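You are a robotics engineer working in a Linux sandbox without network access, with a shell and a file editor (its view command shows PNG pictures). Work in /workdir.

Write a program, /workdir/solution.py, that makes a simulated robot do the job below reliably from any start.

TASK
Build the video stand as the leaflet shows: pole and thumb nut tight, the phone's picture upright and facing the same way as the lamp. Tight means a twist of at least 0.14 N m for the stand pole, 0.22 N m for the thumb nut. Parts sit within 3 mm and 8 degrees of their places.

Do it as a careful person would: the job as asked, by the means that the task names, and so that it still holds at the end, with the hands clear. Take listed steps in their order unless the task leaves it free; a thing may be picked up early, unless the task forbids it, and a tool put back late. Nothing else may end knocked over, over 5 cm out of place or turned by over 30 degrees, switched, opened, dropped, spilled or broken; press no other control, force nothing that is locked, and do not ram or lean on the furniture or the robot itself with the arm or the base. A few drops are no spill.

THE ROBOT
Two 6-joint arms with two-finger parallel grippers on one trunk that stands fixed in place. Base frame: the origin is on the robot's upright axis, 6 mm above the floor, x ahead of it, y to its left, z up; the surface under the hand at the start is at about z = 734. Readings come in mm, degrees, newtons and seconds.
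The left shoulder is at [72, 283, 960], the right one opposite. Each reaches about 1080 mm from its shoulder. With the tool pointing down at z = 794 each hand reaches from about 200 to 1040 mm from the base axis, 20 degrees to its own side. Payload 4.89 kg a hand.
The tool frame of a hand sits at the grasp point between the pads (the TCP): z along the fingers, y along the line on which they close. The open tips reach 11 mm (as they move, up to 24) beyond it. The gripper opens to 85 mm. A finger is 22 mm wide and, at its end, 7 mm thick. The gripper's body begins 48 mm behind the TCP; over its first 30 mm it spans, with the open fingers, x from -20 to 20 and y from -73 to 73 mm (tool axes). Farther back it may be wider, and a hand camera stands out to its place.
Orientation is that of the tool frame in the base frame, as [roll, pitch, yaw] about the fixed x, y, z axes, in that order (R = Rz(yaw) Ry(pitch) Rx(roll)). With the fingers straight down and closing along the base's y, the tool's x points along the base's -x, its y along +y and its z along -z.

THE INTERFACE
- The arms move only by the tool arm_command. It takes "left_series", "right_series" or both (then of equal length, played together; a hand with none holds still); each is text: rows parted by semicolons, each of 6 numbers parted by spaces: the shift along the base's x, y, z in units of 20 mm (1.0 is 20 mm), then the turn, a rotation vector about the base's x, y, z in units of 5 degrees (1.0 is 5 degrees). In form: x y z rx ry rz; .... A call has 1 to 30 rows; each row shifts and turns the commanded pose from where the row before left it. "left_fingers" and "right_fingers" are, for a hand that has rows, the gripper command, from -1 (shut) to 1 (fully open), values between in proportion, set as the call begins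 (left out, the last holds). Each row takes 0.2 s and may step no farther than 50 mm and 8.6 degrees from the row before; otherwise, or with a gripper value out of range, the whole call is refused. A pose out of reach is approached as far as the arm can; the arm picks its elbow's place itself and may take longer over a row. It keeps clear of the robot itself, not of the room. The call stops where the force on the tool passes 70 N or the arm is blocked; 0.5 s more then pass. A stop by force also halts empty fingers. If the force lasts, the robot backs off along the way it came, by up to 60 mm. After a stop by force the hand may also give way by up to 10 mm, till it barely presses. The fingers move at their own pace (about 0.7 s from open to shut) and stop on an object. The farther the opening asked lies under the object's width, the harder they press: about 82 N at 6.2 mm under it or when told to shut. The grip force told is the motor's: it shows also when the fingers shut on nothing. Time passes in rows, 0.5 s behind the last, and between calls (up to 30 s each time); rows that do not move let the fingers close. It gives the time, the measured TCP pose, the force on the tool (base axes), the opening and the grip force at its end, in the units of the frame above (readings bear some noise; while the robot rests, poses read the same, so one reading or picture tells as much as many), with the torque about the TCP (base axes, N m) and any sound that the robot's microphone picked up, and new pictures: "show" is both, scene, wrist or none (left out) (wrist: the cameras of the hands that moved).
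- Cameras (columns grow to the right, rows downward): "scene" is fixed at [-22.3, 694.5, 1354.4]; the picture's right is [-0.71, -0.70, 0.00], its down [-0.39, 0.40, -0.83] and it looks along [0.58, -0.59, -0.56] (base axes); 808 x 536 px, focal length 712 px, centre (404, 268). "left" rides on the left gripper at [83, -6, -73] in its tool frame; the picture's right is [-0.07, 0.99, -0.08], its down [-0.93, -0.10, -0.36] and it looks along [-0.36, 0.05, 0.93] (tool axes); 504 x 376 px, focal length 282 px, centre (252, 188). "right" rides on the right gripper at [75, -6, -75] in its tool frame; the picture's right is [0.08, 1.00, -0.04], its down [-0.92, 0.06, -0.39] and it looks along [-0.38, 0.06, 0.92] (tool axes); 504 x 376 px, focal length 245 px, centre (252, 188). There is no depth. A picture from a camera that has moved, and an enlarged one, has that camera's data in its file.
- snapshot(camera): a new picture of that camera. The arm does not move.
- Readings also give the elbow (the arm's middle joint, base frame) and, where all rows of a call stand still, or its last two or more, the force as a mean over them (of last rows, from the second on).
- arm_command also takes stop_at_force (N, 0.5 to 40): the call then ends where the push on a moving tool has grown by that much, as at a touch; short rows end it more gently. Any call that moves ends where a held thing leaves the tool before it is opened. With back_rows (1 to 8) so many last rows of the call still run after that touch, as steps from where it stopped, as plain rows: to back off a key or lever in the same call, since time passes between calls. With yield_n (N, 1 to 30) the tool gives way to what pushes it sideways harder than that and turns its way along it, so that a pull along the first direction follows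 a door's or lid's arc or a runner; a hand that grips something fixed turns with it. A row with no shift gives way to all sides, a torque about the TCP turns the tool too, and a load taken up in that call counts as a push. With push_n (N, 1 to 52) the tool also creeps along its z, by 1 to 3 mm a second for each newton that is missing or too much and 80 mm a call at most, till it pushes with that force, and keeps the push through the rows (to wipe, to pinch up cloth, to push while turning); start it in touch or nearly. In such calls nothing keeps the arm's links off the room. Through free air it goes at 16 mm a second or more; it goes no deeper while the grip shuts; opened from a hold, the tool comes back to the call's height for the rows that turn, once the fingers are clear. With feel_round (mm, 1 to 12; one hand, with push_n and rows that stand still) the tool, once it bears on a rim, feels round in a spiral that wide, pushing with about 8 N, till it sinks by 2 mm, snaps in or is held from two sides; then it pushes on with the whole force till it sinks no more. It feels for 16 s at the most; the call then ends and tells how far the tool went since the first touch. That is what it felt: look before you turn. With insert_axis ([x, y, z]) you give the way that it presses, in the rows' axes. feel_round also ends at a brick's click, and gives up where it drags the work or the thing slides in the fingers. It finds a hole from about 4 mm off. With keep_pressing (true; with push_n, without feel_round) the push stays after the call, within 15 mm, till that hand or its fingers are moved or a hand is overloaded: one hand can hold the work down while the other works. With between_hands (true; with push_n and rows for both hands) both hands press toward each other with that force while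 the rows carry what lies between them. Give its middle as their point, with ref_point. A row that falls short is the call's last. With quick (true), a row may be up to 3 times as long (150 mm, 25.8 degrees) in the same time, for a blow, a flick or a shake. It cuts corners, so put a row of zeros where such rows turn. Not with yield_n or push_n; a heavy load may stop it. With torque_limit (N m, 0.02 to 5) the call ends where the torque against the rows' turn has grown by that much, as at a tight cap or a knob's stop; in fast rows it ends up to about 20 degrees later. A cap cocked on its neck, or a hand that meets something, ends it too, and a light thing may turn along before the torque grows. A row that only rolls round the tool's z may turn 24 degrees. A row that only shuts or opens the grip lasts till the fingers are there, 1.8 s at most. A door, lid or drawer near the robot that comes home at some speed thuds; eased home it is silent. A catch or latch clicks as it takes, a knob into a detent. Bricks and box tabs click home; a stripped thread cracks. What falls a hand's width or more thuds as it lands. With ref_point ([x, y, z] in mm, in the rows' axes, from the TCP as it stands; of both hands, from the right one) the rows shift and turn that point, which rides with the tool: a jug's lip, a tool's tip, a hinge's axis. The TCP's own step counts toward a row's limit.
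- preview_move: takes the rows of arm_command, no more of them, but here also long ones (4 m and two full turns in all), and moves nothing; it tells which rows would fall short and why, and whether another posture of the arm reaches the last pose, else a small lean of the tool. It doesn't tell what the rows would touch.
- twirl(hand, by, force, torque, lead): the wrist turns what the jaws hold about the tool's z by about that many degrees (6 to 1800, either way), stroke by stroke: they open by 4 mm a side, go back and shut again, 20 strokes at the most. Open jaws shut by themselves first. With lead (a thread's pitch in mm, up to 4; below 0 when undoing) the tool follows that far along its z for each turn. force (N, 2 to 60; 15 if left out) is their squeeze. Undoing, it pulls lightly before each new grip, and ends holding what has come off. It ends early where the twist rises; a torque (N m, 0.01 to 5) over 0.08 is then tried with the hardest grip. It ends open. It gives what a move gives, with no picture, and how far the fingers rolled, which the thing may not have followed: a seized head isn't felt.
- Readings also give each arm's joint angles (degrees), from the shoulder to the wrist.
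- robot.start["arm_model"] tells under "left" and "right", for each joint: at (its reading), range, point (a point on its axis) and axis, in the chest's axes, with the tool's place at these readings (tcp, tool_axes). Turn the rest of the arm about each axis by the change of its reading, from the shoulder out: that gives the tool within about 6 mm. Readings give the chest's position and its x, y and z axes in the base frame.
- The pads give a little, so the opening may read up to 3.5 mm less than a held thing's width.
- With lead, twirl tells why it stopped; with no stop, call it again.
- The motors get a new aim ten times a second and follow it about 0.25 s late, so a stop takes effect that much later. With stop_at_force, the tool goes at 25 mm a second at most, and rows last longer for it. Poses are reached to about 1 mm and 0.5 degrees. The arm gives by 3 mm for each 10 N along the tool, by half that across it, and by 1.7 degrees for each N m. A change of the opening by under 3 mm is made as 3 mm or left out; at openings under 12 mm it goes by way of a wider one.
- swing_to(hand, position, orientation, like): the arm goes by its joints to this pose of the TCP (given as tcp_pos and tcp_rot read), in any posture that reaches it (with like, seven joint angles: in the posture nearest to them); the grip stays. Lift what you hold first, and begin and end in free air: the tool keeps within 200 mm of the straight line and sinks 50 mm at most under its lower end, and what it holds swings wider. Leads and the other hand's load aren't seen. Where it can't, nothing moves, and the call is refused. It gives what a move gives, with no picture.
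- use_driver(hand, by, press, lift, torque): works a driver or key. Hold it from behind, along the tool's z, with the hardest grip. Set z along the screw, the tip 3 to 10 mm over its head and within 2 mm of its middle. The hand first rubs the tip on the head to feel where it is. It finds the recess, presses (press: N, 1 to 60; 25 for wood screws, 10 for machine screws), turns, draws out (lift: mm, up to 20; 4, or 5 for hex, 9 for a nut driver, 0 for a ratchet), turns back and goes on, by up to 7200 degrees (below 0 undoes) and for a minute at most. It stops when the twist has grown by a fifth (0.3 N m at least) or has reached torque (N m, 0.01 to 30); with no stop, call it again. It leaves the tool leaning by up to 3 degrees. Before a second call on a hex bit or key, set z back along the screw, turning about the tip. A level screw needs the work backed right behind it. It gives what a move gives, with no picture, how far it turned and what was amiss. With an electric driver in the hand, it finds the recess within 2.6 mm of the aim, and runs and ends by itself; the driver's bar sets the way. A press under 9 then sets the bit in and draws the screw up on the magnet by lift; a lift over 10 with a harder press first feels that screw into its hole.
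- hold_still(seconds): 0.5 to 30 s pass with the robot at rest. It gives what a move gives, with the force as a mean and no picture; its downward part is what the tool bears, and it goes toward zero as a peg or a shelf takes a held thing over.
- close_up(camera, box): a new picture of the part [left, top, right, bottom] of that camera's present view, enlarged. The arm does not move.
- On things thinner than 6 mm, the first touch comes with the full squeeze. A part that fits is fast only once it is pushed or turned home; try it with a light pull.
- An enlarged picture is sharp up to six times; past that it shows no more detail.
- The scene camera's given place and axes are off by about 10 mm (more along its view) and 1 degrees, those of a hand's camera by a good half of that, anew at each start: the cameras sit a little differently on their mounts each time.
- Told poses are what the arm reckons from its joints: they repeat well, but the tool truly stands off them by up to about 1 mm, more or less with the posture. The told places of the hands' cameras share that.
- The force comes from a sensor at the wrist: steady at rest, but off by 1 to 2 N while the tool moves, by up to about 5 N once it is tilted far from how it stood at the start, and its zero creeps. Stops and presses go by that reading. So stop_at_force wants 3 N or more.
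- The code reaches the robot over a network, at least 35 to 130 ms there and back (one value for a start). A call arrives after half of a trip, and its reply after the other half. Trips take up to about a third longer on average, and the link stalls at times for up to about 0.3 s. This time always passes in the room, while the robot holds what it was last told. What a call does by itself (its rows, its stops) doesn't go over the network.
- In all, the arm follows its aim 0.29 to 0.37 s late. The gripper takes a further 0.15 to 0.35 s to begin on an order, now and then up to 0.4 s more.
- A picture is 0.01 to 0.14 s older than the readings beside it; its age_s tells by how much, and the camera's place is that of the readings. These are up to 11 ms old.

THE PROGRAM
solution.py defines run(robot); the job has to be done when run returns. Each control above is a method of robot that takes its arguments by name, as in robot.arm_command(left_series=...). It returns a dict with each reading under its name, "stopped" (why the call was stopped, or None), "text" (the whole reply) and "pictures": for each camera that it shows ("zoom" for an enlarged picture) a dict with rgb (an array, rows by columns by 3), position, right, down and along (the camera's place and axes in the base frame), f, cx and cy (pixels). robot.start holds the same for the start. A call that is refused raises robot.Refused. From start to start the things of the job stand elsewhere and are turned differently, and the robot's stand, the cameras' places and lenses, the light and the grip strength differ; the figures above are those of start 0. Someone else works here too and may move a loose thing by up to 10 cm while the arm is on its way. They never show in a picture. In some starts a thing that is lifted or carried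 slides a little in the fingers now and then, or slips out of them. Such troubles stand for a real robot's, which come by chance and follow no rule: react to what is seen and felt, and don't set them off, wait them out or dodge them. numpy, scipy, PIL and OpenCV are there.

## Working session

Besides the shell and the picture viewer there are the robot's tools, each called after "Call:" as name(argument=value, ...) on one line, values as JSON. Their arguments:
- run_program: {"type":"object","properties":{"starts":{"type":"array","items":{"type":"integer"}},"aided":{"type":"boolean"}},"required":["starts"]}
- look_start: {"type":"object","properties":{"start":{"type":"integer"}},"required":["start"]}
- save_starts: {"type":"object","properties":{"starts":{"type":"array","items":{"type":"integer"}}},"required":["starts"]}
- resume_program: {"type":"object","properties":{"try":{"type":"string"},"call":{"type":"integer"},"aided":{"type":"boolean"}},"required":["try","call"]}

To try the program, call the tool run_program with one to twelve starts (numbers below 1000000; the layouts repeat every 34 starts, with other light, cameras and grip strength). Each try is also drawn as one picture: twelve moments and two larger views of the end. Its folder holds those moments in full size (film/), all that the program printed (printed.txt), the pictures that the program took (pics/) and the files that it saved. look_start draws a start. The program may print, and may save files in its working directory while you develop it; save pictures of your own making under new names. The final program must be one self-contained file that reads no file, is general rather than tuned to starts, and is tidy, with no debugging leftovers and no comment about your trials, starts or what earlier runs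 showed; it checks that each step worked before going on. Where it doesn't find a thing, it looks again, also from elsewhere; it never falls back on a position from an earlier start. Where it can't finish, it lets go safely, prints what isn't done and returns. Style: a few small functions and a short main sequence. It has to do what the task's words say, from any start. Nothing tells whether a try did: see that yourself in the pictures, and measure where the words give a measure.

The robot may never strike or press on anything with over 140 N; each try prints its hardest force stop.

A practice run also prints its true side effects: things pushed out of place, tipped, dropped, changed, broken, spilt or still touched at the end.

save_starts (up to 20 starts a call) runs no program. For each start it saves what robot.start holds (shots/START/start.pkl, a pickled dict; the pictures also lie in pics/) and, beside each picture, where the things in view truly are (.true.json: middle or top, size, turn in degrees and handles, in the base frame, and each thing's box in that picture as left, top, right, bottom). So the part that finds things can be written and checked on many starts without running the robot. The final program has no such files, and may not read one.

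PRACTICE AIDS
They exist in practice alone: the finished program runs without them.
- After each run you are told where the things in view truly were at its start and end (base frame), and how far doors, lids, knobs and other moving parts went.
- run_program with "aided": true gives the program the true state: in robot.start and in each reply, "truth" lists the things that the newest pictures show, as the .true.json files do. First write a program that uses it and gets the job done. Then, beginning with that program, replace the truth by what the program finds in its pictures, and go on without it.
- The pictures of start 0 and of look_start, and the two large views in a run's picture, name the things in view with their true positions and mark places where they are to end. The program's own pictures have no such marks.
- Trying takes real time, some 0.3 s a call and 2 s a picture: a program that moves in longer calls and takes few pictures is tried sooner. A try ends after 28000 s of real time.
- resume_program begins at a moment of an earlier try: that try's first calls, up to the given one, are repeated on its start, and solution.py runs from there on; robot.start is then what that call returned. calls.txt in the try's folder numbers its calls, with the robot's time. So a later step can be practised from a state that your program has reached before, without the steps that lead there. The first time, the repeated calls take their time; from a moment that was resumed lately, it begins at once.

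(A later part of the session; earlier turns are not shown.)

```bash
cd /workdir && grep -e ' roll ' -e lowered -e '           \[' -e tighten -e 'fit meas' -e 'grasp th' runs/024_start2/printed.txt | cut -c18-190 | awk '/^ +\[/{printf "%s",$0; next}{printf "\n%s",$0}' | sed 's/  */ /g; s/\.0\b//g'
```

```text
 grasp thumb nut left cost 1.7 w 29.9 lean 0/0 err [-1.2 -0.8 -0.5 0. 0. ]
 fit grasp thumb nut 0.64 moved [-0.4 0.3 1.3] [-0. -0. -0.5]
 shut roll 30.7 tilt [0.1 0.1] d [489.2 173.2 773.8] F [0, 0.7, 0.1] M [-0.07, 0.01, 0] open 30.3 39.4 [-79, 0, 7] [490, 173, 752] 0
 fit measure thumb nut 0.63 moved [-0. -0. -0.] [-0. 0. -1.4] stand pole 0.56 moved [-0.3 -0.2 0.2] [-0. 0. -0.1]
 lowered 7.3 d [-0. 0.2 7.3] F [-0.1, 0.9, 0] M [-0.11, 0.01, 0] open 30.3 40.2
 6 roll 147.2 tilt [-0.3 -0.2] d [506.2 11. 866.3] F [0.4, 3.4, 6.6] M [0, -0.01, 0.03] open 30.3 40.4 [-79, 0, -125] [506, 11, 844] 0
 shut roll -90.3 tilt [0.1 0. ] d [504.7 9.9 860.8] F [0.1, 0.1, 0.3] M [-0.05, -0.06, 0] open 30.3 39.7 [-79, 0, -125] [506, 11, 844] 0
 6 roll 149.5 tilt [ 0.2 -0.1] d [506.5 10.7 860.1] F [2.9, 3.7, 6] M [0.05, -0.17, 0.02] open 30.3 39.6 [-79, 0, -5] [506, 10, 844] 0
 shut roll -90.5 tilt [ 0.2 -0. ] d [504. 8.6 860.6] F [2.6, -2, -0.9] M [-0.08, -0.08, -0.01] open 28.9 39.9 [-79, 0, -6] [506, 11, 844] 0
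 6 roll 149.5 tilt [-0.2 -0.1] d [503.2 7.3 860.1] F [-0.2, -6.8, 5.5] M [0.12, 0, 0.04] open 28.9 39.4 [-90, -10, 114] [501, 7, 843] 0
 shut roll -89.7 tilt [-0.1 0. ] d [504.2 12.7 860. ] F [-3, 1.5, 0.4] M [0.03, -0.01, -0.03] open 30.3 39.6 [-90, -10, 114] [501, 7, 843] 0
 6 roll -35 tilt [ 0.1 -0.5] d [507.1 8.9 860.2] F [0.8, -2.6, -0.1] M [0.24, 0.05, 0.01] open 30.3 39.8 [-90, -10, 59] [501, 8, 843] 0
 twist stopped roll -35 d [ 2.2 -1.6 -0.5] F [0.9, -2, -0.1] M [0.25, 0, -0.01] open 30.3 39.4
 shut roll -90.4 tilt [0. 0.] d [503.1 11.7 861.5] F [-4.8, 3.3, 0.3] M [-0.02, 0.06, -0.03] open 30.9 39.6 [-90, -10, 60] [501, 7, 843] 0
 16 roll -89.2 tilt [-0. -0.2] d [503.2 11.8 861.4] F [-7.1, 4.6, 19.3] M [0.11, 0.21, -0.03] open 30.9 39.6 [-90, -10, 59] [501, 7, 843] 0
 16 roll -88.2 tilt [ 0.1 -0.2] d [503.3 11.6 861.4] F [-6.5, 4, 14.3] M [-0.03, 0.27, -0.02] open 30.9 39.9 [-90, -10, 57] [501, 7, 843] 0
 16 roll -87.1 tilt [-0. -0.2] d [503.5 11.6 861.4] F [-6.6, 4.1, 16.6] M [0.12, 0.23, -0.03] open 30.9 40.2 [-90, -10, 56] [501, 7, 843] 0
 16 roll -86.6 tilt [-0. -0.] d [503.5 11.4 861.4] F [-6.8, 3.9, 17.2] M [0.06, 0.36, -0.02] open 30.9 39.6 [-90, -10, 56] [501, 7, 843] 0
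 16 roll -85.1 tilt [-0.1 -0.1] d [503.6 11.4 861.4] F [-6.4, 3.2, 13.9] M [0.15, 0.32, -0.02] open 30.9 40.3 [-90, -10, 54] [501, 7, 843] 0
 16 roll -84 tilt [-0. -0.2] d [503.8 11.4 861.5] F [-7.3, 4.4, 16.7] M [0.12, 0.18, -0.02] open 30.9 40.2 [-90, -10, 53] [501, 7, 843] 0
 16 roll -83.5 tilt [ 0. -0.1] d [503.8 11.2 861.5] F [-7, 4.1, 16.2] M [-0.03, 0.27, -0.02] open 30.9 39.9 [-90, -10, 52] [501, 7, 843] 0
 16 roll -82.3 tilt [ 0.1 -0.3] d [503.9 11.3 861.4] F [-5.1, 1.9, 16.1] M [-0.03, 0.33, -0.01] open 30.9 39.9 [-90, -10, 51] [501, 7, 843] 0
 16 roll -81.3 tilt [ 0.2 -0.2] d [503.9 11.1 861.4] F [-3.4, 3, 16.1] M [-0.1, 0.26, -0.01] open 30.9 39.7 [-90, -10, 50] [501, 7, 843] 0
 16 roll -80.2 tilt [ 0.1 -0.3] d [504.1 11.1 861.4] F [-5.6, 2.1, 16.1] M [-0.03, 0.13, -0.01] open 30.9 39.8 [-90, -10, 49] [501, 7, 843] 0
 16 roll -79.1 tilt [ 0.1 -0.3] d [504.2 11. 861.4] F [-3.4, 2.6, 15.6] M [0.06, 0.13, 0] open 30.9 40.2 [-90, -10, 48] [501, 7, 843] 0
 16 roll -78.1 tilt [ 0.1 -0.3] d [504.2 11. 861.4] F [-3.6, 2.6, 15.8] M [0.06, 0.08, 0] open 30.9 40 [-90, -10, 47] [501, 7, 843] 0
 16 roll -77.2 tilt [ 0.1 -0.4] d [504.3 10.9 861.4] F [-3.5, 3, 15.9] M [0.02, 0.1, 0] open 30.9 39.6 [-90, -10, 46] [501, 7, 843] 0
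 16 roll -76.2 tilt [ 0.2 -0.3] d [504.5 10.7 861.1] F [-2.8, 2.7, 16.1] M [0.08, 0.24, 0] open 30.9 40 [-90, -10, 45] [501, 7, 843] 0
 16 roll -75.1 tilt [ 0.2 -0.4] d [504.6 10.6 861.1] F [-3.4, 2.6, 16.2] M [0.05, 0.14, -0.01] open 30.9 40.1 [-90, -10, 44] [501, 7, 843] 0
 16 roll -74.1 tilt [ 0.2 -0.4] d [504.7 10.6 861.1] F [-3.8, 2.9, 15.4] M [0.02, 0.05, 0] open 30.9 39.7 [-90, -10, 43] [501, 7, 843] 0
 16 roll -73.1 tilt [ 0.2 -0.4] d [504.7 10.5 861.1] F [-3.3, 3.1, 15.6] M [-0.02, 0.13, -0.01] open 30.9 39.7 [-90, -10, 42] [501, 7, 843] 0
 16 roll -72.1 tilt [ 0.1 -0.4] d [504.8 10.5 861.1] F [-3.1, 2.9, 18.1] M [0.02, 0.22, -0.01] open 30.9 39.7 [-90, -10, 41] [501, 7, 843] 0
 16 roll -71.2 tilt [ 0.3 -0.4] d [504.7 10.4 861.1] F [-2, 0.3, 15.1] M [-0.07, 0.22, 0.01] open 30.9 39.3 [-90, -10, 40] [501, 7, 843] 0
 16 roll -70.1 tilt [ 0.3 -0.5] d [504.8 10.4 861.1] F [-1.5, 0.5, 15.1] M [-0.01, 0.21, 0.01] open 30.9 40.3 [-90, -10, 39] [501, 7, 843] 0
 tighten 0.01 d [-0.3 0. 0.5] F [0.3, -0.6, 6.1] M [-0.08, 0.13, 0.01] open 30.9 40.1
 shut roll -89.9 tilt [-0.5 0.3] d [504.1 11.4 858.3] F [-1.7, 2.5, 0.3] M [-0.05, 0.05, -0.02] open 28.6 40.1 [-90, -10, 38] [501, 7, 843] 0
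 6 roll 141.7 tilt [-0.4 -0.2] d [502.7 12. 857.7] F [-8.7, 7.2, 8] M [0.12, 0.07, 0.06] open 28.6 39.9 [-81, -2, 166] [508, 13, 842] 0
 shut roll -90.1 tilt [-0.1 -0.3] d [506.1 9. 861.7] F [-0.2, -0.9, -0.4] M [-0.09, -0.12, -0.01] open 29.6 39.2 [-82, -3, 166] [509, 13, 842] 0
 6 roll 149.8 tilt [ 0.6 -0.4] d [507.7 6.9 861.2] F [3.2, -7.1, 5.1] M [-0.02, -0.02, 0.05] open 29.6 39.9 [-95, -15, -73] [503, 6, 841] 0
 shut roll -90 tilt [0.4 0.1] d [505.5 11.7 860.4] F [5.2, -3, -0.3] M [-0.03, 0.02, 0.02] open 30.9 39.9 [-95, -15, -73] [503, 6, 841] 0
 6 roll 141.9 tilt [-0.2 0.4] d [503.9 15.2 859.7] F [0.9, 9.6, 5.3] M [0.02, 0.03, 0.06] open 30.9 39.3 [-114, -35, 56] [510, 16, 841] 1
 shut roll -90.4 tilt [-0.4 0. ] d [504.9 8.3 861.1] F [1.7, -0.7, -0.3] M [-0.06, -0.06, -0.03] open 29.2 40.1 [-114, -35, 136] [510, 17, 841] 0
 6 roll -73.1 tilt [-0.6 0.4] d [502.6 9.9 861.2] F [-1, 3.5, 0.4] M [-0.21, -0.06, 0.01] open 29.2 39.7 [-114, -35, 119] [510, 17, 841] 0
 twist stopped roll -73 d [-2.4 -0.7 0.6] F [-1.1, 3.4, 0.3] M [-0.16, -0.08, 0] open 29.2 40.1
 shut roll -89.8 tilt [0.1 0.2] d [505.6 10.3 861.2] F [-0.8, 1.1, 0.3] M [-0.07, -0.03, 0] open 29.9 39.9 [-114, -35, 119] [510, 17, 841] 0
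 19 roll -88.9 tilt [0.2 0.3] d [505.4 10.1 860.9] F [-6.1, 3.1, 22.5] M [0.17, 0.01, 0.02] open 29.6 39.9 [-114, -35, 119] [510, 17, 840] 0
 19 roll -88 tilt [-0.1 0.4] d [505.3 10. 860.8] F [-5.3, 2.6, 18] M [0.2, 0.03, 0.06] open 29.6 40.1 [-114, -35, 119] [510, 17, 840] 0
 19 roll -86.7 tilt [-0. 0.1] d [505.1 10.1 860.6] F [-5.6, 3.6, 20.2] M [0.21, -0.03, 0.02] open 29.2 39.8 [-114, -35, 119] [510, 17, 840] 0
 19 roll -86 tilt [0.1 0.4] d [505. 10.1 860.5] F [-5.2, 3.5, 17.9] M [0.04, 0.06, 0.06] open 29.2 40.2 [-114, -35, 118] [510, 17, 840] 0
 19 roll -84.9 tilt [-0.1 0.3] d [505. 10.1 860.4] F [-6.6, 2.4, 18.1] M [0.09, 0.11, 0.05] open 29.2 39.9 [-114, -35, 118] [510, 17, 840] 0
 19 roll -84.1 tilt [-0. 0.5] d [504.9 10.1 860.3] F [-7.2, 2.7, 20.3] M [0.07, 0.1, 0.04] open 29.2 39.8 [-114, -35, 118] [510, 17, 840] 0
 19 roll -82.8 tilt [0.1 0.3] d [504.7 10.3 860.3] F [-4.3, 2.5, 17.5] M [0.15, 0.12, 0.05] open 28.9 39.8 [-114, -35, 117] [510, 17, 840] 0
 19 roll -81.8 tilt [-0.1 0.2] d [504.8 10.4 860.3] F [-7.2, 2.7, 20.5] M [0.13, 0.05, 0.07] open 28.9 40.2 [-114, -35, 116] [510, 17, 840] 0
 19 roll -81 tilt [-0. 0.3] d [504.7 10.4 860.3] F [-7.1, 2.1, 18.9] M [0.09, 0.12, 0.05] open 28.9 39.8 [-114, -35, 115] [510, 17, 840] 0
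 19 roll -79.9 tilt [-0. 0.4] d [504.6 10.4 860.2] F [-8.4, 4.3, 18.9] M [0.09, 0.13, 0.09] open 28.9 39.6 [-114, -35, 114] [510, 17, 840] 0
 19 roll -78.7 tilt [-0.1 0.3] d [504.6 10.6 860.2] F [-9, 4.2, 19.6] M [0.25, -0.02, 0.07] open 28.9 39.9 [-114, -35, 113] [510, 17, 840] 0
 19 roll -78 tilt [-0.2 0.6] d [504.6 10.5 860.2] F [-9.3, 4.1, 19] M [0.18, 0.05, 0.07] open 28.9 39.3 [-114, -35, 113] [510, 17, 840] 0
 19 roll -77.1 tilt [-0. 0.4] d [504.5 10.6 860.2] F [-9, 4, 18.9] M [0.28, 0.11, 0.07] open 28.9 40.2 [-114, -35, 112] [510, 17, 840] 0
 19 roll -75.9 tilt [0.1 0.4] d [504.4 10.7 860.2] F [-8.7, 4.4, 19] M [0.24, 0.16, 0.09] open 28.9 40.3 [-114, -35, 111] [511, 17, 840] 0
 19 roll -74.9 tilt [-0.2 0.4] d [504.5 10.7 860.2] F [-9, 5, 18.7] M [0.15, -0.03, 0.09] open 28.9 39.7 [-114, -35, 110] [511, 17, 840] 0
 19 roll -73.8 tilt [-0.1 0.5] d [504.4 10.8 860.2] F [-9.1, 4.4, 19.1] M [0.11, 0.07, 0.1] open 28.9 39.9 [-114, -35, 109] [511, 16, 840] 0
 19 roll -72.9 tilt [-0.3 0.4] d [504.5 10.9 860.2] F [-9.4, 4.9, 19.4] M [0.18, -0.11, 0.1] open 28.9 40.2 [-114, -35, 108] [511, 16, 840] 0
 19 roll -72.1 tilt [-0.1 0.4] d [504.3 10.9 860.1] F [-6.8, 5.7, 18.7] M [0.2, 0.1, 0.08] open 28.9 39.5 [-114, -35, 107] [511, 16, 840] 0
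 19 roll -70.9 tilt [-0.2 0.5] d [504.3 10.9 860.1] F [-7, 5.6, 18.7] M [0.15, 0.1, 0.08] open 28.9 39.6 [-114, -35, 106] [511, 16, 840] 0
 19 roll -69.9 tilt [-0.3 0.3] d [504.3 11.1 860.1] F [-8.4, 5, 19] M [0.26, 0.09, 0.08] open 28.9 39.9 [-114, -35, 106] [511, 16, 840] 0
 tighten 0.08 d [-0.6 0.6 -0.5] F [-6, 3.1, 7.2] M [0, 0, 0.01] open 28.9 39.9
 shut roll -89.5 tilt [-0.1 -0.2] d [506.4 9.8 858.7] F [0, -0.5, 0.1] M [0, -0.14, -0.01] open 30.9 39.8 [-114, -35, 106] [511, 16, 840] 0
 22 roll -88.7 tilt [-0. -0.] d [506.4 9.6 858.6] F [-4.9, 2.5, 23] M [0.22, 0.07, 0.07] open 30.9 39.6 [-114, -35, 105] [511, 16, 840] 0
 22 roll -87.9 tilt [0.1 0.2] d [506.3 9.6 858.5] F [-5.3, 3.1, 23.1] M [0.14, 0.06, 0.07] open 30.9 40.4 [-114, -35, 104] [511, 16, 840] 0
 22 roll -87.1 tilt [0.3 0.3] d [506.2 9.6 858.5] F [-5.7, 3.2, 22.7] M [0.11, 0.06, 0.07] open 30.9 39.8 [-114, -35, 103] [511, 16, 840] 0
 22 roll -86.1 tilt [0.2 0.2] d [506.2 9.7 858.4] F [-5.7, 2.7, 22.5] M [0.2, -0.04, 0.06] open 30.9 39.9 [-114, -35, 102] [511, 16, 840] 0
 22 roll -84.8 tilt [0.2 0.1] d [506.1 9.8 858.5] F [-5.4, 2.8, 20.6] M [0.2, -0.09, 0.05] open 30.9 40 [-114, -35, 101] [511, 16, 840] 0
 22 roll -84 tilt [0.3 0.3] d [505.9 9.8 858.4] F [-6, 3, 20.7] M [0.1, -0.03, 0.07] open 30.9 39.7 [-114, -35, 100] [511, 16, 840] 0
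 22 roll -83.2 tilt [0.3 0.3] d [505.9 9.9 858.4] F [-6.1, 3.1, 22.5] M [0.21, -0.09, 0.06] open 30.9 40.3 [-114, -35, 99] [511, 16, 840] 0
 22 roll -82.1 tilt [0.2 0.2] d [505.8 9.9 858.4] F [-6.1, 3.4, 22.3] M [0.19, -0.11, 0.07] open 30.9 39.5 [-114, -35, 98] [511, 16, 840] 0
 22 roll -80.9 tilt [0.3 0.2] d [505.7 9.9 858.4] F [-6.3, 3.2, 20.8] M [0.16, -0.2, 0.06] open 30.9 40 [-114, -35, 97] [511, 16, 840] 0
 22 roll -80.1 tilt [0.2 0.2] d [505.7 9.9 858.4] F [-7.1, 5.2, 21.2] M [0.24, -0.11, 0.08] open 30.9 39.5 [-114, -35, 96] [511, 16, 840] 0
 22 roll -78.7 tilt [0.3 0.3] d [505.6 9.9 858.4] F [-7.6, 5.6, 22.7] M [0.15, -0.15, 0.06] open 30.9 39.7 [-114, -35, 95] [511, 16, 840] 0
 22 roll -77.9 tilt [0.3 0.2] d [505.5 10.1 858.4] F [-7.5, 6.1, 21.3] M [0.25, -0.07, 0.08] open 30.9 40 [-114, -35, 94] [511, 16, 840] 0
 22 roll -77 tilt [0.2 0.2] d [505.5 10.1 858.4] F [-7.9, 6.1, 21.6] M [0.16, -0.18, 0.07] open 30.9 39.4 [-114, -35, 93] [511, 16, 840] 0
 22 roll -76.1 tilt [0.2 0.4] d [505.5 10.1 858.3] F [-7.5, 5.4, 20.8] M [0.23, -0.15, 0.08] open 30.9 39.7 [-114, -35, 92] [511, 16, 840] 0
 22 roll -74.9 tilt [0.2 0.2] d [505.4 10.2 858.3] F [-7.7, 5.4, 20.8] M [0.22, -0.17, 0.1] open 30.9 39.8 [-114, -35, 91] [511, 16, 840] 0
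 22 roll -74.1 tilt [0.1 0.3] d [505.4 10.3 858.3] F [-7.3, 5.9, 21.2] M [0.17, -0.13, 0.09] open 30.9 39.9 [-114, -35, 90] [511, 16, 840] 0
 22 roll -72.7 tilt [0.1 0.2] d [505.3 10.4 858.3] F [-8.5, 6, 21.2] M [0.17, -0.27, 0.09] open 30.9 40.1 [-114, -35, 89] [512, 16, 840] 0
 22 roll -71.8 tilt [0.2 0.2] d [505.2 10.4 858.2] F [-7.3, 5.2, 20.6] M [0.25, -0.1, 0.09] open 30.9 39.9 [-114, -35, 88] [512, 16, 840] 0
 22 roll -71.1 tilt [0.2 0.3] d [505.2 10.6 857.9] F [-7.8, 6, 23.7] M [0.2, -0.1, 0.08] open 30.9 39.6 [-114, -35, 87] [512, 16, 840] 0
 22 roll -70 tilt [0.2 0.3] d [505.2 10.7 857.9] F [-6.9, 5.4, 21.8] M [0.24, -0.05, 0.07] open 30.9 39.8 [-114, -35, 86] [512, 16, 840] 0
 tighten 0.07 d [ 0.2 0.2 -2.6] F [-3.5, 3.6, 7.7] M [0.1, -0.1, 0.04] open 30.9 40
 shut roll -89.7 tilt [-0.1 -0.3] d [506.9 8.7 859.1] F [2.9, -3, -0.2] M [0.03, -0.03, -0.02] open 28.9 39.6 [-114, -35, 85] [511, 16, 840] 0
 25 roll -89.1 tilt [ 0.2 -0.1] d [506.8 8.5 858.9] F [-1.9, 1.8, 23.7] M [0.21, 0.06, 0.04] open 28.9 39.3 [-114, -35, 84] [511, 16, 840] 0
 25 roll -88.3 tilt [ 0.5 -0.1] d [506.6 8.5 858.8] F [-3.1, 2.8, 24.1] M [0.15, 0, 0.05] open 28.9 39.3 [-114, -35, 83] [512, 16, 840] 0
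 25 roll -87.3 tilt [ 0.5 -0.2] d [506.7 8.7 858.8] F [-6, 2.3, 27.1] M [0.19, -0.05, 0.05] open 28.9 40 [-114, -35, 82] [512, 16, 840] 0
 25 roll -86.5 tilt [ 0.6 -0.2] d [506.5 8.8 858.8] F [-3.9, 3.3, 24.1] M [0.15, -0.17, 0.04] open 28.9 39.7 [-114, -35, 81] [512, 16, 840] 0
 25 roll -85.1 tilt [ 0.2 -0.2] d [506.5 8.9 858.8] F [-6.1, 2.1, 26.3] M [0.12, -0.14, 0.05] open 28.9 39.4 [-114, -35, 79] [512, 16, 840] 0
 25 roll -84.2 tilt [ 0.4 -0.2] d [506.5 9.1 858.7] F [-5.3, 2.1, 24] M [0.09, 0.07, 0.06] open 28.9 39.8 [-114, -35, 78] [512, 16, 840] 0
 25 roll -83.3 tilt [ 0.3 -0.2] d [506.5 9.3 858.6] F [-5, 1.8, 24.4] M [0.22, 0.03, 0.05] open 28.9 39.7 [-114, -35, 77] [512, 16, 840] 0
 25 roll -82.3 tilt [ 0.3 -0.2] d [506.5 9.3 858.6] F [-7.4, 4.9, 27.4] M [0.21, -0.04, 0.08] open 28.9 39.9 [-114, -35, 76] [512, 16, 840] 0
 25 roll -81.2 tilt [ 0.4 -0.2] d [506.4 9.3 858.6] F [-7.2, 4.7, 25.1] M [0.2, -0.07, 0.08] open 28.9 39.7 [-114, -35, 75] [512, 16, 840] 0
 25 roll -80.3 tilt [ 0.4 -0.2] d [506.3 9.4 858.6] F [-7.4, 4.7, 25.3] M [0.21, -0.12, 0.07] open 28.9 39.8 [-114, -35, 74] [512, 16, 840] 0
 25 roll -79.1 tilt [ 0.4 -0.2] d [506.2 9.5 858.6] F [-7.2, 5, 24.8] M [0.14, -0.12, 0.07] open 28.6 39.6 [-114, -35, 73] [512, 16, 840] 0
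 25 roll -78.3 tilt [ 0.2 -0.2] d [506.2 9.6 858.6] F [-6.7, 4.6, 25.5] M [0.21, -0.02, 0.07] open 28.6 39.4 [-114, -35, 72] [512, 16, 840] 0
 25 roll -77.2 tilt [ 0.3 -0.1] d [506.1 9.6 858.6] F [-6.9, 4.1, 24.9] M [0.23, -0.06, 0.06] open 28.6 39.6 [-114, -35, 71] [512, 16, 840] 0
 25 roll -76.3 tilt [ 0.4 -0.1] d [506. 9.6 858.5] F [-6, 3.9, 23.1] M [0.14, 0.09, 0.07] open 28.6 39.6 [-114, -35, 70] [512, 16, 840] 0
 25 roll -75.4 tilt [ 0.4 -0.2] d [506. 9.7 858.5] F [-7, 5, 24.8] M [0.15, -0.07, 0.09] open 28.6 39.9 [-114, -35, 69] [512, 16, 840] 0
 25 roll -74.2 tilt [ 0.4 -0.1] d [505.8 9.7 858.5] F [-6.5, 4.4, 22.7] M [0.11, 0.12, 0.07] open 28.6 39.9 [-114, -35, 68] [512, 15, 840] 0
 25 roll -73.3 tilt [ 0.3 -0.2] d [505.8 9.8 858.4] F [-7.3, 5.1, 24.8] M [0.13, -0.08, 0.08] open 28.6 39.5 [-114, -35, 67] [512, 15, 840] 0
 25 roll -72.3 tilt [ 0.4 -0.1] d [505.8 9.9 858.4] F [-8.1, 7.4, 25.8] M [0.18, 0.02, 0.1] open 28.6 40 [-114, -35, 66] [512, 15, 840] 0
 25 roll -71.3 tilt [ 0.4 -0. ] d [505.7 9.9 858.4] F [-8.7, 7.3, 25.5] M [0.1, 0.06, 0.1] open 28.6 40.1 [-114, -35, 65] [512, 15, 840] 0
 25 roll -70.5 tilt [ 0.3 -0. ] d [505.7 10. 858.4] F [-8, 6.6, 23.5] M [0.24, -0.04, 0.1] open 28.6 39.8 [-114, -35, 64] [512, 15, 840] 0
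 tighten 0.10 d [ 0.7 -0.5 -2.2] F [-4.4, 4.1, 7.6] M [0.07, -0.02, 0.07] open 28.6 39.8
 shut roll -89.8 tilt [-0. -0.4] d [506.8 8.9 859.6] F [4.6, -2.6, 0.4] M [-0.14, -0.13, -0.04] open 30.9 39.7 [-114, -34, 63] [511, 16, 841] 0
 28 roll -88.9 tilt [ 0.3 -0.4] d [507.3 8.7 858.7] F [-0.3, 0.8, 23.5] M [0.01, 0.03, 0] open 30.9 39.9 [-114, -34, 63] [512, 16, 840] 0
< truncated lines 114-144 >
....19, 0.01, 0.05] open 28.9 39.8 [-114, -34, 29] [512, 17, 840] 0
 30 roll -79.4 tilt [0.6 0.1] d [505.4 9.3 860. ] F [-5.2, 0.1, 31.1] M [0.13, 0, 0.05] open 28.9 39.8 [-114, -34, 28] [512, 17, 840] 0
 30 roll -78.1 tilt [0.6 0.1] d [505.2 9.6 859.8] F [-6, 0, 28.3] M [0.23, -0.11, 0.06] open 28.9 39.8 [-114, -34, 27] [512, 17, 840] 0
 30 roll -77.2 tilt [0.6 0.1] d [505.2 9.6 859.7] F [-7.4, 2.3, 31] M [0.28, -0.05, 0.09] open 28.9 39.8 [-114, -34, 26] [512, 16, 840] 0
 30 roll -76.4 tilt [0.5 0.4] d [505.2 9.6 859.6] F [-7, 2.3, 31.2] M [0.17, -0.07, 0.08] open 28.6 39.5 [-114, -34, 25] [512, 16, 840] 0
 30 roll -75.5 tilt [0.5 0.2] d [505.1 9.7 859.5] F [-6.9, 1.8, 29] M [0.27, -0.08, 0.07] open 28.6 39.2 [-114, -34, 24] [512, 16, 840] 0
 tighten 0.08 d [-0. -0.5 -1. ] F [-2.5, 0.1, 11.1] M [0.06, -0.11, 0.03] open 28.6 39.8
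 shut roll -89.9 tilt [ 0.3 -0.1] d [506.6 9.6 862.4] F [4.5, -2.4, -0.6] M [-0.23, -0.31, -0.06] open 30.3 39.3 [-114, -34, 24] [511, 17, 841] 0
 30 roll -89 tilt [0.6 0. ] d [506.8 9. 861.2] F [-1.8, 0, 24.3] M [0.11, -0.08, -0.02] open 29.9 39.6 [-114, -34, 26] [512, 17, 840] 0
 30 roll -88.1 tilt [0.5 0.2] d [506.3 8.9 859.2] F [-2.8, -0.5, 26.3] M [0.1, -0.11, -0.01] open 29.2 39.8 [-114, -34, 30] [512, 17, 840] 0
 30 roll -87.2 tilt [0.6 0.2] d [506.1 8.7 858.3] F [-2.6, 0.7, 28.2] M [0.09, -0.09, 0.02] open 28.9 39.4 [-114, -34, 31] [512, 17, 840] 0
 tighten -0.01 d [ 1. -1.6 -2.1] F [1.7, -2.1, 9.9] M [0.04, -0.11, -0.03] open 28.9 39.1
 shut roll -89.7 tilt [ 0.2 -0. ] d [506.5 9.6 862.7] F [5.1, -2.3, -0.4] M [-0.19, -0.16, -0.07] open 29.2 40.3 [-114, -34, 31] [511, 17, 840] 0
 6 roll -53.9 tilt [-0.1 0.4] d [503.9 12.9 862.1] F [-1.2, 2.3, -0.9] M [-0.03, -0.06, -0.01] open 29.2 39.8 [-114, -35, -4] [512, 16, 840] 0
 twist stopped roll -54 d [-1.1 2.4 1.5] F [-1, 0.8, -0.2] M [-0.1, -0.19, -0.01] open 29.2 40.2
 shut roll -89.9 tilt [0.1 0. ] d [506.3 9. 862.6] F [4.5, -3.3, 0.7] M [-0.17, -0.2, -0.07] open 28.9 39.6 [-114, -35, -5] [511, 17, 841] 0
 30 roll -89 tilt [ 0.3 -0.1] d [506.9 8.9 861.8] F [0.1, -1.7, 25.1] M [-0.01, -0.19, -0.01] open 28.9 40.3 [-114, -35, -6] [512, 17, 840] 0
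 30 roll -88.1 tilt [0.4 0.1] d [506.8 8.8 861.7] F [-2.2, 0.7, 29.6] M [0.1, -0.13, -0.01] open 28.9 39.7 [-114, -35, -7] [512, 17, 840] 0
 30 roll -87.2 tilt [0.6 0.1] d [506.6 9. 861.6] F [-1.5, -1.2, 29.6] M [0.09, -0.13, 0] open 28.9 39.8 [-114, -35, -8] [512, 17, 840] 0
 30 roll -86.4 tilt [0.6 0.3] d [506.5 8.9 861.5] F [-3.2, 1.3, 30.1] M [0.04, -0.19, 0.03] open 28.9 39.8 [-114, -35, -9] [512, 17, 840] 0
 30 roll -85.2 tilt [0.5 0.2] d [506.4 9. 861.3] F [-3.1, 1.2, 30.5] M [0.09, -0.19, 0.03] open 28.9 39.9 [-114, -35, -11] [512, 17, 840] 0
 30 roll -84.3 tilt [0.5 0.3] d [506.4 8.9 861.3] F [-2.6, 0.5, 30.5] M [0.17, -0.1, 0.04] open 28.9 39.7 [-114, -35, -12] [512, 17, 840] 0
 30 roll -83.4 tilt [0.7 0.1] d [506.2 9. 861.2] F [-2.8, 0.9, 30.4] M [0.22, -0.06, 0.03] open 28.9 39.7 [-114, -35, -13] [512, 17, 840] 0
 30 roll -82.3 tilt [0.3 0.1] d [506.2 9.1 861.1] F [-2.5, 0.9, 30.8] M [0.23, -0.14, 0.03] open 28.9 39.8 [-114, -35, -14] [512, 17, 840] 0
 30 roll -81.4 tilt [0.3 0.3] d [506.2 9.2 861. ] F [-5, 0.1, 31.1] M [0.09, -0.14, 0.05] open 28.6 39.2 [-114, -35, -15] [512, 17, 840] 0
 30 roll -80.2 tilt [0.3 0.2] d [506. 9.3 860.9] F [-5.8, 2.5, 29.4] M [0.05, -0.07, 0.06] open 28.6 40.1 [-114, -35, -16] [512, 17, 840] 0
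 30 roll -79.3 tilt [0.3 0.2] d [506. 9.4 860.9] F [-5.7, 1.8, 28.9] M [0.08, -0.09, 0.03] open 28.6 40.5 [-114, -35, -17] [512, 17, 840] 0
 30 roll -78.4 tilt [0.3 0.2] d [505.7 9.4 860.7] F [-6.2, 2.2, 29.1] M [0.2, -0.08, 0.07] open 28.6 39.9 [-114, -35, -18] [512, 17, 840] 0
 30 roll -77.2 tilt [0.2 0.2] d [505.6 9.5 860.5] F [-6.4, 2.1, 31.3] M [0.22, -0.07, 0.06] open 28.6 39.8 [-114, -35, -19] [512, 17, 840] 0
 30 roll -76.3 tilt [0.3 0.1] d [505.5 9.7 860.5] F [-6.6, 2, 28.9] M [0.25, -0.15, 0.07] open 28.6 39.7 [-114, -35, -20] [512, 17, 840] 0
 30 roll -75.5 tilt [0.1 0.4] d [505.5 9.7 860.4] F [-6, 2.2, 28.8] M [0.11, -0.12, 0.06] open 28.6 39.4 [-114, -35, -21] [512, 16, 840] 0
 30 roll -74.6 tilt [0.2 0.2] d [505.4 9.8 860.3] F [-6.2, 2.7, 30.9] M [0.17, -0.01, 0.07] open 28.6 40.1 [-114, -35, -22] [512, 16, 840] 0
 30 roll -73.4 tilt [0.3 0.1] d [505.4 10.2 860.2] F [-6.6, 2.9, 31] M [0.17, -0.05, 0.06] open 28.6 40.2 [-114, -35, -23] [513, 16, 840] 0
 30 roll -72.5 tilt [0.1 0.4] d [505.4 10.2 860.1] F [-6.4, 2.6, 28.7] M [0.06, -0.13, 0.06] open 28.6 39.9 [-114, -35, -24] [513, 16, 840] 0
 30 roll -71.4 tilt [0.2 0.3] d [505.3 10.3 859.8] F [-7.7, 5.2, 31.5] M [0.22, -0.03, 0.09] open 28.6 39.6 [-114, -35, -25] [513, 16, 840] 0
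 30 roll -70.4 tilt [0.2 0.3] d [505.3 10.4 859.8] F [-7.6, 5.3, 30] M [0.17, -0.02, 0.09] open 28.6 39.6 [-114, -35, -26] [513, 16, 840] 0
 tighten 0.09 d [ 0.3 0.1 -0.7] F [-2.9, 1.9, 8.8] M [0.08, -0.19, 0.03] open 28.6 40
 shut roll -89.8 tilt [-0.4 -0. ] d [505.9 9.3 858.1] F [3, -2.6, 0.4] M [-0.07, -0.03, -0.04] open 30.9 40 [-114, -35, -26] [511, 18, 840] 0
 30 roll -89.1 tilt [0.1 0. ] d [505.9 9.1 857.6] F [-0.9, 0.5, 23.1] M [0.06, -0.03, 0.02] open 30.9 40 [-114, -34, -27] [511, 17, 840] 0
 30 roll -88.2 tilt [0. 0.2] d [505.3 8.6 855.8] F [-4.9, -1.3, 25.7] M [0.15, -0.09, 0] open 29.9 39.7 [-114, -34, -23] [511, 17, 840] 0
 30 roll -87.1 tilt [0.1 0. ] d [504.9 8.6 854.5] F [-5.5, -0.9, 28.6] M [0.27, -0.02, 0] open 29.6 39.2 [-114, -34, -22] [512, 17, 840] 0
 tighten 0.00 d [-0.1 -1.8 -6. ] F [-1.3, -2.3, 7.8] M [-0.09, -0.3, -0.05] open 29.6 39.7
 shut roll -89.6 tilt [-0.1 -0.1] d [506.4 10.9 857.9] F [4.7, -3.5, 0] M [-0.13, -0.26, -0.09] open 30.3 39.6 [-114, -35, -22] [511, 18, 840] 0
 6 roll -44.6 tilt [-0. 0.5] d [504.3 15.2 857.6] F [1.6, 2.2, -0.1] M [-0.27, -0.17, -0.02] open 30.3 40.1 [-116, -36, -67] [512, 17, 840] 0
 twist stopped roll -45 d [-0.8 4.7 -2.9] F [1, 2.5, -0.3] M [-0.4, -0.34, -0.02] open 30.3 39.7
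 shut roll -89.8 tilt [-0.3 -0.2] d [505.8 8.5 862.5] F [4.9, -2.7, 0.3] M [-0.11, -0.14, -0.09] open 29.2 40.2 [-116, -36, -59] [512, 17, 840] 0
 30 roll -89.1 tilt [0.2 0.3] d [506.1 8.3 862. ] F [-0.5, -0.3, 25] M [0.12, -0.07, 0] open 29.2 39.4 [-116, -36, -59] [512, 17, 840] 0
 30 roll -88.1 tilt [0.4 0.1] d [505.9 8.2 861.4] F [-2.3, 0.7, 29] M [0.17, -0.12, -0.02] open 28.9 39.7 [-116, -36, -59] [512, 17, 840] 0
 30 roll -87.3 tilt [0.2 0.3] d [505.9 8.1 860.9] F [-1.9, 0.7, 29.6] M [0.12, -0.09, -0.01] open 28.9 39.6 [-116, -36, -59] [512, 17, 840] 0
 30 roll -86.1 tilt [0.1 0. ] d [505.9 8.3 860.3] F [-1.7, 0.6, 27.9] M [0.08, -0.13, -0.01] open 28.9 39.5 [-116, -36, -59] [512, 17, 840] 0
 30 roll -85.3 tilt [0.2 0.2] d [505.7 8.3 860. ] F [-2.6, 0.9, 30.1] M [0.15, -0.16, 0.02] open 28.9 39.2 [-116, -36, -60] [512, 17, 840] 0
 30 roll -84.3 tilt [0.4 0.1] d [505.5 8.5 859.8] F [-2.1, 0.6, 27.8] M [0.22, -0.1, 0.04] open 28.9 39.2 [-116, -36, -61] [512, 17, 840] 0
 30 roll -83.3 tilt [0.1 0.1] d [505.2 8.6 860. ] F [-2.5, 1.2, 30.5] M [0.17, -0.18, 0.03] open 28.9 40 [-116, -36, -61] [512, 17, 840] 0
 30 roll -82.4 tilt [0.1 0.3] d [505.1 8.7 859.8] F [-2.7, 0.7, 30.4] M [0.17, -0.14, 0.04] open 28.9 39.9 [-116, -36, -62] [512, 17, 840] 0
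 30 roll -81.3 tilt [0. 0.2] d [505. 8.8 859.6] F [-3.6, 2.4, 28.5] M [0.27, -0.21, 0.05] open 28.9 39.6 [-116, -36, -63] [512, 17, 840] 0
 30 roll -80.4 tilt [0.3 0.2] d [504.9 8.9 859.2] F [-4.4, 3.2, 28.5] M [0.25, -0.2, 0.06] open 28.6 40.5 [-116, -36, -64] [512, 17, 840] 0
 30 roll -79.6 tilt [0.2 0.5] d [504.8 8.8 859. ] F [-4.5, 2.7, 30.6] M [0.27, -0.15, 0.07] open 28.6 39.6 [-116, -36, -64] [512, 17, 840] 0
 30 roll -78.3 tilt [0.1 0.1] d [504.8 9.1 858.8] F [-4.7, 4.3, 30.8] M [0.13, -0.13, 0.08] open 28.6 39.8 [-116, -36, -65] [512, 17, 840] 0
 tighten 0.07 d [-0.1 -1.3 -1.7] F [-1.5, -0.1, 8.1] M [-0.15, -0.31, 0] open 28.6 39.3
 shut roll -89.4 tilt [ 0. -0.1] d [506.7 9.4 862.4] F [3.9, -2.3, 2.9] M [0.13, 0.12, -0.09] open 29.9 40 [-116, -36, -65] [512, 17, 840] 0
 30 roll -89 tilt [ 0.7 -0.1] d [506.8 9.4 861.9] F [-1.2, 0.3, 24.7] M [0.13, -0.01, -0.04] open 29.9 39.6 [-116, -36, -65] [512, 17, 840] 0
 30 roll -87.7 tilt [ 0.7 -0.1] d [506.4 8.9 859.9] F [-2.8, -0.1, 25.6] M [0.2, -0.1, -0.01] open 29.2 39.9 [-116, -36, -61] [512, 17, 840] 0
 30 roll -87 tilt [ 0.8 -0. ] d [506.2 9.1 858.7] F [-2.7, 0.6, 27.1] M [0.14, -0.11, 0.03] open 28.9 39.9 [-116, -36, -59] [512, 17, 840] 0
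 tighten -0.01 d [ 1.1 -1.4 -1.8] F [1.1, -2.3, 9.4] M [0.02, -0.25, -0.05] open 28.9 39.9
 shut roll -89.7 tilt [0.1 0. ] d [506.3 9.6 862.2] F [4.4, -3.1, 0.2] M [-0.03, -0.1, -0.07] open 29.2 39.2 [-116, -36, -59] [512, 17, 840] 0
 6 roll -58.9 tilt [0.1 0.4] d [503.7 12.6 861.9] F [-0.3, 2.3, -0.2] M [-0.18, -0.17, -0.01] open 29.2 39.8 [-116, -37, -90] [513, 17, 840] 0
 twist stopped roll -59 d [-1.4 2.2 1.3] F [-0.4, 1.8, 0.2] M [-0.2, -0.27, -0.02] open 29.2 40.3
 shut roll -89.6 tilt [-0.3 0.1] d [507.1 9. 861.5] F [3.8, -3.2, -0.1] M [-0.04, -0.2, -0.07] open 29.2 39.4 [-116, -37, -90] [512, 17, 840] 0
 30 roll -89.3 tilt [ 0.2 -0. ] d [507. 8.7 861. ] F [-0.6, -0.8, 23.5] M [0.08, -0.15, 0.01] open 29.2 39.9 [-116, -37, -91] [512, 17, 840] 0
 30 roll -88.5 tilt [0.2 0.2] d [507.1 8.6 859.9] F [-1.8, -0.3, 27.5] M [0.2, -0.09, 0.03] open 28.9 39.5 [-116, -37, -95] [512, 17, 840] 0
 30 roll -87.1 tilt [0.1 0. ] d [506.9 8.7 859.5] F [-2.1, 0.6, 29.2] M [0.19, -0.13, 0.04] open 28.9 39.8 [-116, -37, -97] [512, 17, 840] 0
 30 roll -86.2 tilt [ 0.3 -0.1] d [506.6 8.7 859.2] F [-2.9, 0.8, 29.6] M [0.27, -0.06, 0.05] open 28.9 39.9 [-116, -37, -98] [512, 17, 840] 0
 30 roll -85.4 tilt [0.3 0.1] d [506.5 8.7 859. ] F [-2.6, 0.4, 30] M [0.23, -0.05, 0.03] open 28.9 40 [-116, -37, -99] [513, 17, 840] 0
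 30 roll -84.5 tilt [0.4 0.3] d [506.4 8.8 858.9] F [-2.8, 0.6, 30.5] M [0.16, -0.09, 0.03] open 28.9 40.2 [-116, -37, -100] [513, 17, 840] 0
 30 roll -83.1 tilt [0.1 0.2] d [506.2 9. 858.7] F [-2.7, 0.9, 27.8] M [0.07, -0.16, 0.03] open 28.9 39.8 [-116, -37, -102] [513, 17, 840] 0
 30 roll -82.2 tilt [0.2 0.1] d [506.1 9.2 858.5] F [-6.5, 2.7, 30.8] M [0.16, -0.07, 0.06] open 28.9 40.1 [-116, -37, -103] [513, 17, 840] 0
 30 roll -81.2 tilt [0. 0.2] d [506. 9.3 858.3] F [-7.2, 2.4, 31.6] M [0.16, -0.17, 0.06] open 28.9 40.4 [-116, -37, -104] [513, 17, 840] 0
 30 roll -80.3 tilt [0.1 0.2] d [505.9 9.4 858.3] F [-6.6, 1.9, 29.5] M [0.25, -0.12, 0.08] open 28.9 39.7 [-116, -37, -105] [513, 17, 840] 0
 30 roll -79.5 tilt [0.3 0.2] d [505.9 9.5 858.2] F [-6.1, 2.2, 29.1] M [0.21, -0.01, 0.06] open 28.9 39.6 [-116, -37, -106] [513, 17, 840] 0
 30 roll -78.3 tilt [0.1 0.3] d [505.7 9.6 858.1] F [-6.4, 2, 29.1] M [0.22, -0.07, 0.09] open 28.9 39.9 [-116, -37, -107] [513, 17, 840] 0
 30 roll -77.4 tilt [0.2 0.2] d [505.7 9.7 858. ] F [-7.1, 2.5, 31] M [0.21, -0.07, 0.08] open 28.9 39.9 [-116, -37, -108] [513, 17, 840] 0
 30 roll -76.2 tilt [0.1 0.3] d [505.9 9.6 857.8] F [-7, 2.5, 30.7] M [0.21, -0.07, 0.08] open 28.9 39.8 [-116, -37, -109] [513, 17, 840] 0
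 tighten 0.08 d [ 0.9 -0.8 -2.7] F [-3, 1.7, 8.4] M [0.07, -0.15, 0.02] open 28.9 39.9
 shut roll -89.5 tilt [0.4 0. ] d [506.7 9.6 862.9] F [5.4, -2.5, 0.8] M [-0.14, -0.22, -0.09] open 29.9 39.3 [-116, -37, -109] [512, 17, 840] 0
 30 roll -89.1 tilt [0.3 0.4] d [507. 9.1 861.8] F [1.2, 0, 24.8] M [0.22, -0.12, -0.06] open 29.6 39.6 [-116, -37, -109] [512, 17, 840] 0
 30 roll -88 tilt [0.6 0.1] d [506.8 9. 860.6] F [-1.8, 0.2, 26.4] M [0.09, -0.08, -0.03] open 29.2 40.1 [-116, -37, -106] [513, 17, 840] 0
 30 roll -87.1 tilt [0.6 0.3] d [506.7 8.9 859.6] F [-2.4, 0.5, 27.6] M [0.11, -0.16, -0.02] open 28.9 39.5 [-116, -37, -105] [513, 17, 840] 0
 30 roll -86.1 tilt [0.8 0.4] d [506.6 9.1 859. ] F [-1.6, -1.4, 28.4] M [0.13, -0.11, -0.01] open 28.9 39.9 [-116, -37, -105] [513, 17, 840] 0
 tighten -0.02 d [ 1.7 -1.3 -1.5] F [1.1, -1.7, 9.7] M [-0.02, -0.41, -0.04] open 28.9 39.9
 grasp thumb nut left cost 2.6 w 29.9 lean 0/0 err [-0.2 0.6 -2.8 0. 0. ]
 fit grasp thumb nut 0.66 moved [-1.6 -0.2 4. ] [ 0. -0. 0.3]
 shut roll 4.7 tilt [ 0. -0.1] d [512.3 17.6 861.9] F [-0.2, -0.7, 0.1] M [0, 0.03, 0.01] open 29.2 39.6 [-116, -37, -104] [513, 17, 840] 0
 6 roll 148.6 tilt [0.1 0.2] d [512.6 17.3 861.3] F [-2.3, 1.1, 7.4] M [-0.08, -0.12, 0.02] open 28.9 39.8 [-116, -37, 113] [513, 17, 839] 0
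 shut roll -89.9 tilt [-0.1 0.2] d [512.4 17.5 862.8] F [1.8, -0.5, 0] M [-0.12, -0.06, -0.02] open 30.3 39.4 [-116, -37, 113] [513, 17, 839] 0
 6 roll 142.2 tilt [ 0.2 -0.5] d [512. 17.2 862. ] F [-0.7, -0.2, 6.1] M [-0.33, -0.14, 0.02] open 30.3 40 [-116, -37, -119] [513, 17, 839] 0
 shut roll -90.2 tilt [ 0.5 -0.2] d [511.8 17.2 862.1] F [1.2, -2.7, 0] M [0.01, -0.08, -0.01] open 30.9 39.9 [-116, -37, -119] [512, 17, 839] 0
 6 roll 149.9 tilt [-0. 0.3] d [512.6 17.5 861.4] F [3.6, -0.7, 4.9] M [-0.09, -0.04, 0.01] open 30.9 40.1 [-116, -37, 1] [512, 17, 838] 0
 shut roll -90.4 tilt [0.4 0.3] d [511.6 17. 863. ] F [1.9, -2, -0.3] M [0.03, -0.13, -0.01] open 29.6 39.6 [-116, -37, 1] [512, 17, 838] 0
 6 roll -50.9 tilt [0.3 0. ] d [511.4 17.3 862.9] F [-0.7, 0.3, 0.7] M [-0.09, -0.08, -0.05] open 29.2 39.9 [-116, -35, -42] [512, 17, 838] 0
 twist stopped roll -51 d [-0.4 -0.1 0.8] F [-0.5, -0.1, 0.2] M [-0.07, -0.07, -0.02] open 29.2 40
 shut roll -89.8 tilt [-0.3 -0.1] d [512.3 17.7 862.8] F [-0.8, -0.1, -0.5] M [0, -0.12, -0.02] open 29.9 39.8 [-116, -35, -42] [512, 17, 838] 0
 16 roll -89 tilt [-0.3 -0.1] d [512.5 17.6 862.7] F [-5.6, 3, 22.9] M [0.18, 0.09, 0.14] open 29.9 39.7 [-116, -36, -43] [512, 17, 838] 0
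 16 roll -88.1 tilt [-0.2 0. ] d [512.5 17.6 862.7] F [-4.5, 2.5, 16.1] M [0.08, -0.01, 0.13] open 29.9 39.9 [-116, -37, -44] [513, 17, 838] 0
 16 roll -87.3 tilt [-0.2 0. ] d [512.5 17.6 862.7] F [-4.4, 2.6, 16.3] M [0.03, 0, 0.24] open 29.9 39.5 [-116, -37, -45] [513, 17, 838] 0
 16 roll -86.2 tilt [-0.2 0. ] d [512.5 17.6 862.7] F [-4.5, 2.6, 16.3] M [0.02, -0.03, 0.25] open 29.9 39.6 [-116, -37, -46] [513, 17, 838] 0
 16 roll -85.4 tilt [-0.2 0.1] d [512.5 17.5 862.7] F [-4.6, 2.6, 16.2] M [0.04, -0.02, 0.27] open 29.9 39.9 [-117, -37, -47] [513, 17, 838] 0
 16 roll -84.4 tilt [-0.1 0.1] d [512.5 17.5 862.7] F [-4, 2.5, 16.4] M [0.05, 0.04, 0.28] open 29.9 39.7 [-117, -37, -48] [513, 17, 838] 0
 16 roll -83.4 tilt [-0.1 0.1] d [512.5 17.5 862.7] F [-4.2, 2.5, 16.1] M [0.04, -0.01, 0.3] open 29.9 39.7 [-117, -37, -49] [513, 17, 838] 0
 16 roll -82.5 tilt [0. 0.2] d [512.4 17.4 862.7] F [-2.1, 3.8, 15.6] M [0.03, -0.02, 0.31] open 29.9 40.1 [-117, -37, -50] [513, 17, 838] 0
 16 roll -81.6 tilt [0. 0.2] d [512.5 17.4 862.7] F [-3.8, 2.7, 16] M [0.01, 0.01, 0.31] open 29.9 39.5 [-117, -37, -51] [513, 17, 838] 0
 16 roll -80.7 tilt [0.1 0.2] d [512.5 17.4 862.7] F [-3.9, 2.7, 15.8] M [-0.01, 0.02, 0.34] open 29.9 39.6 [-117, -37, -51] [513, 17, 838] 0
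 tighten 0.34 d [ 0.6 -0. 0.6] F [-1.6, 0.9, 4.3] M [-0.04, -0.09, 0.2] open 29.9 40.4
```

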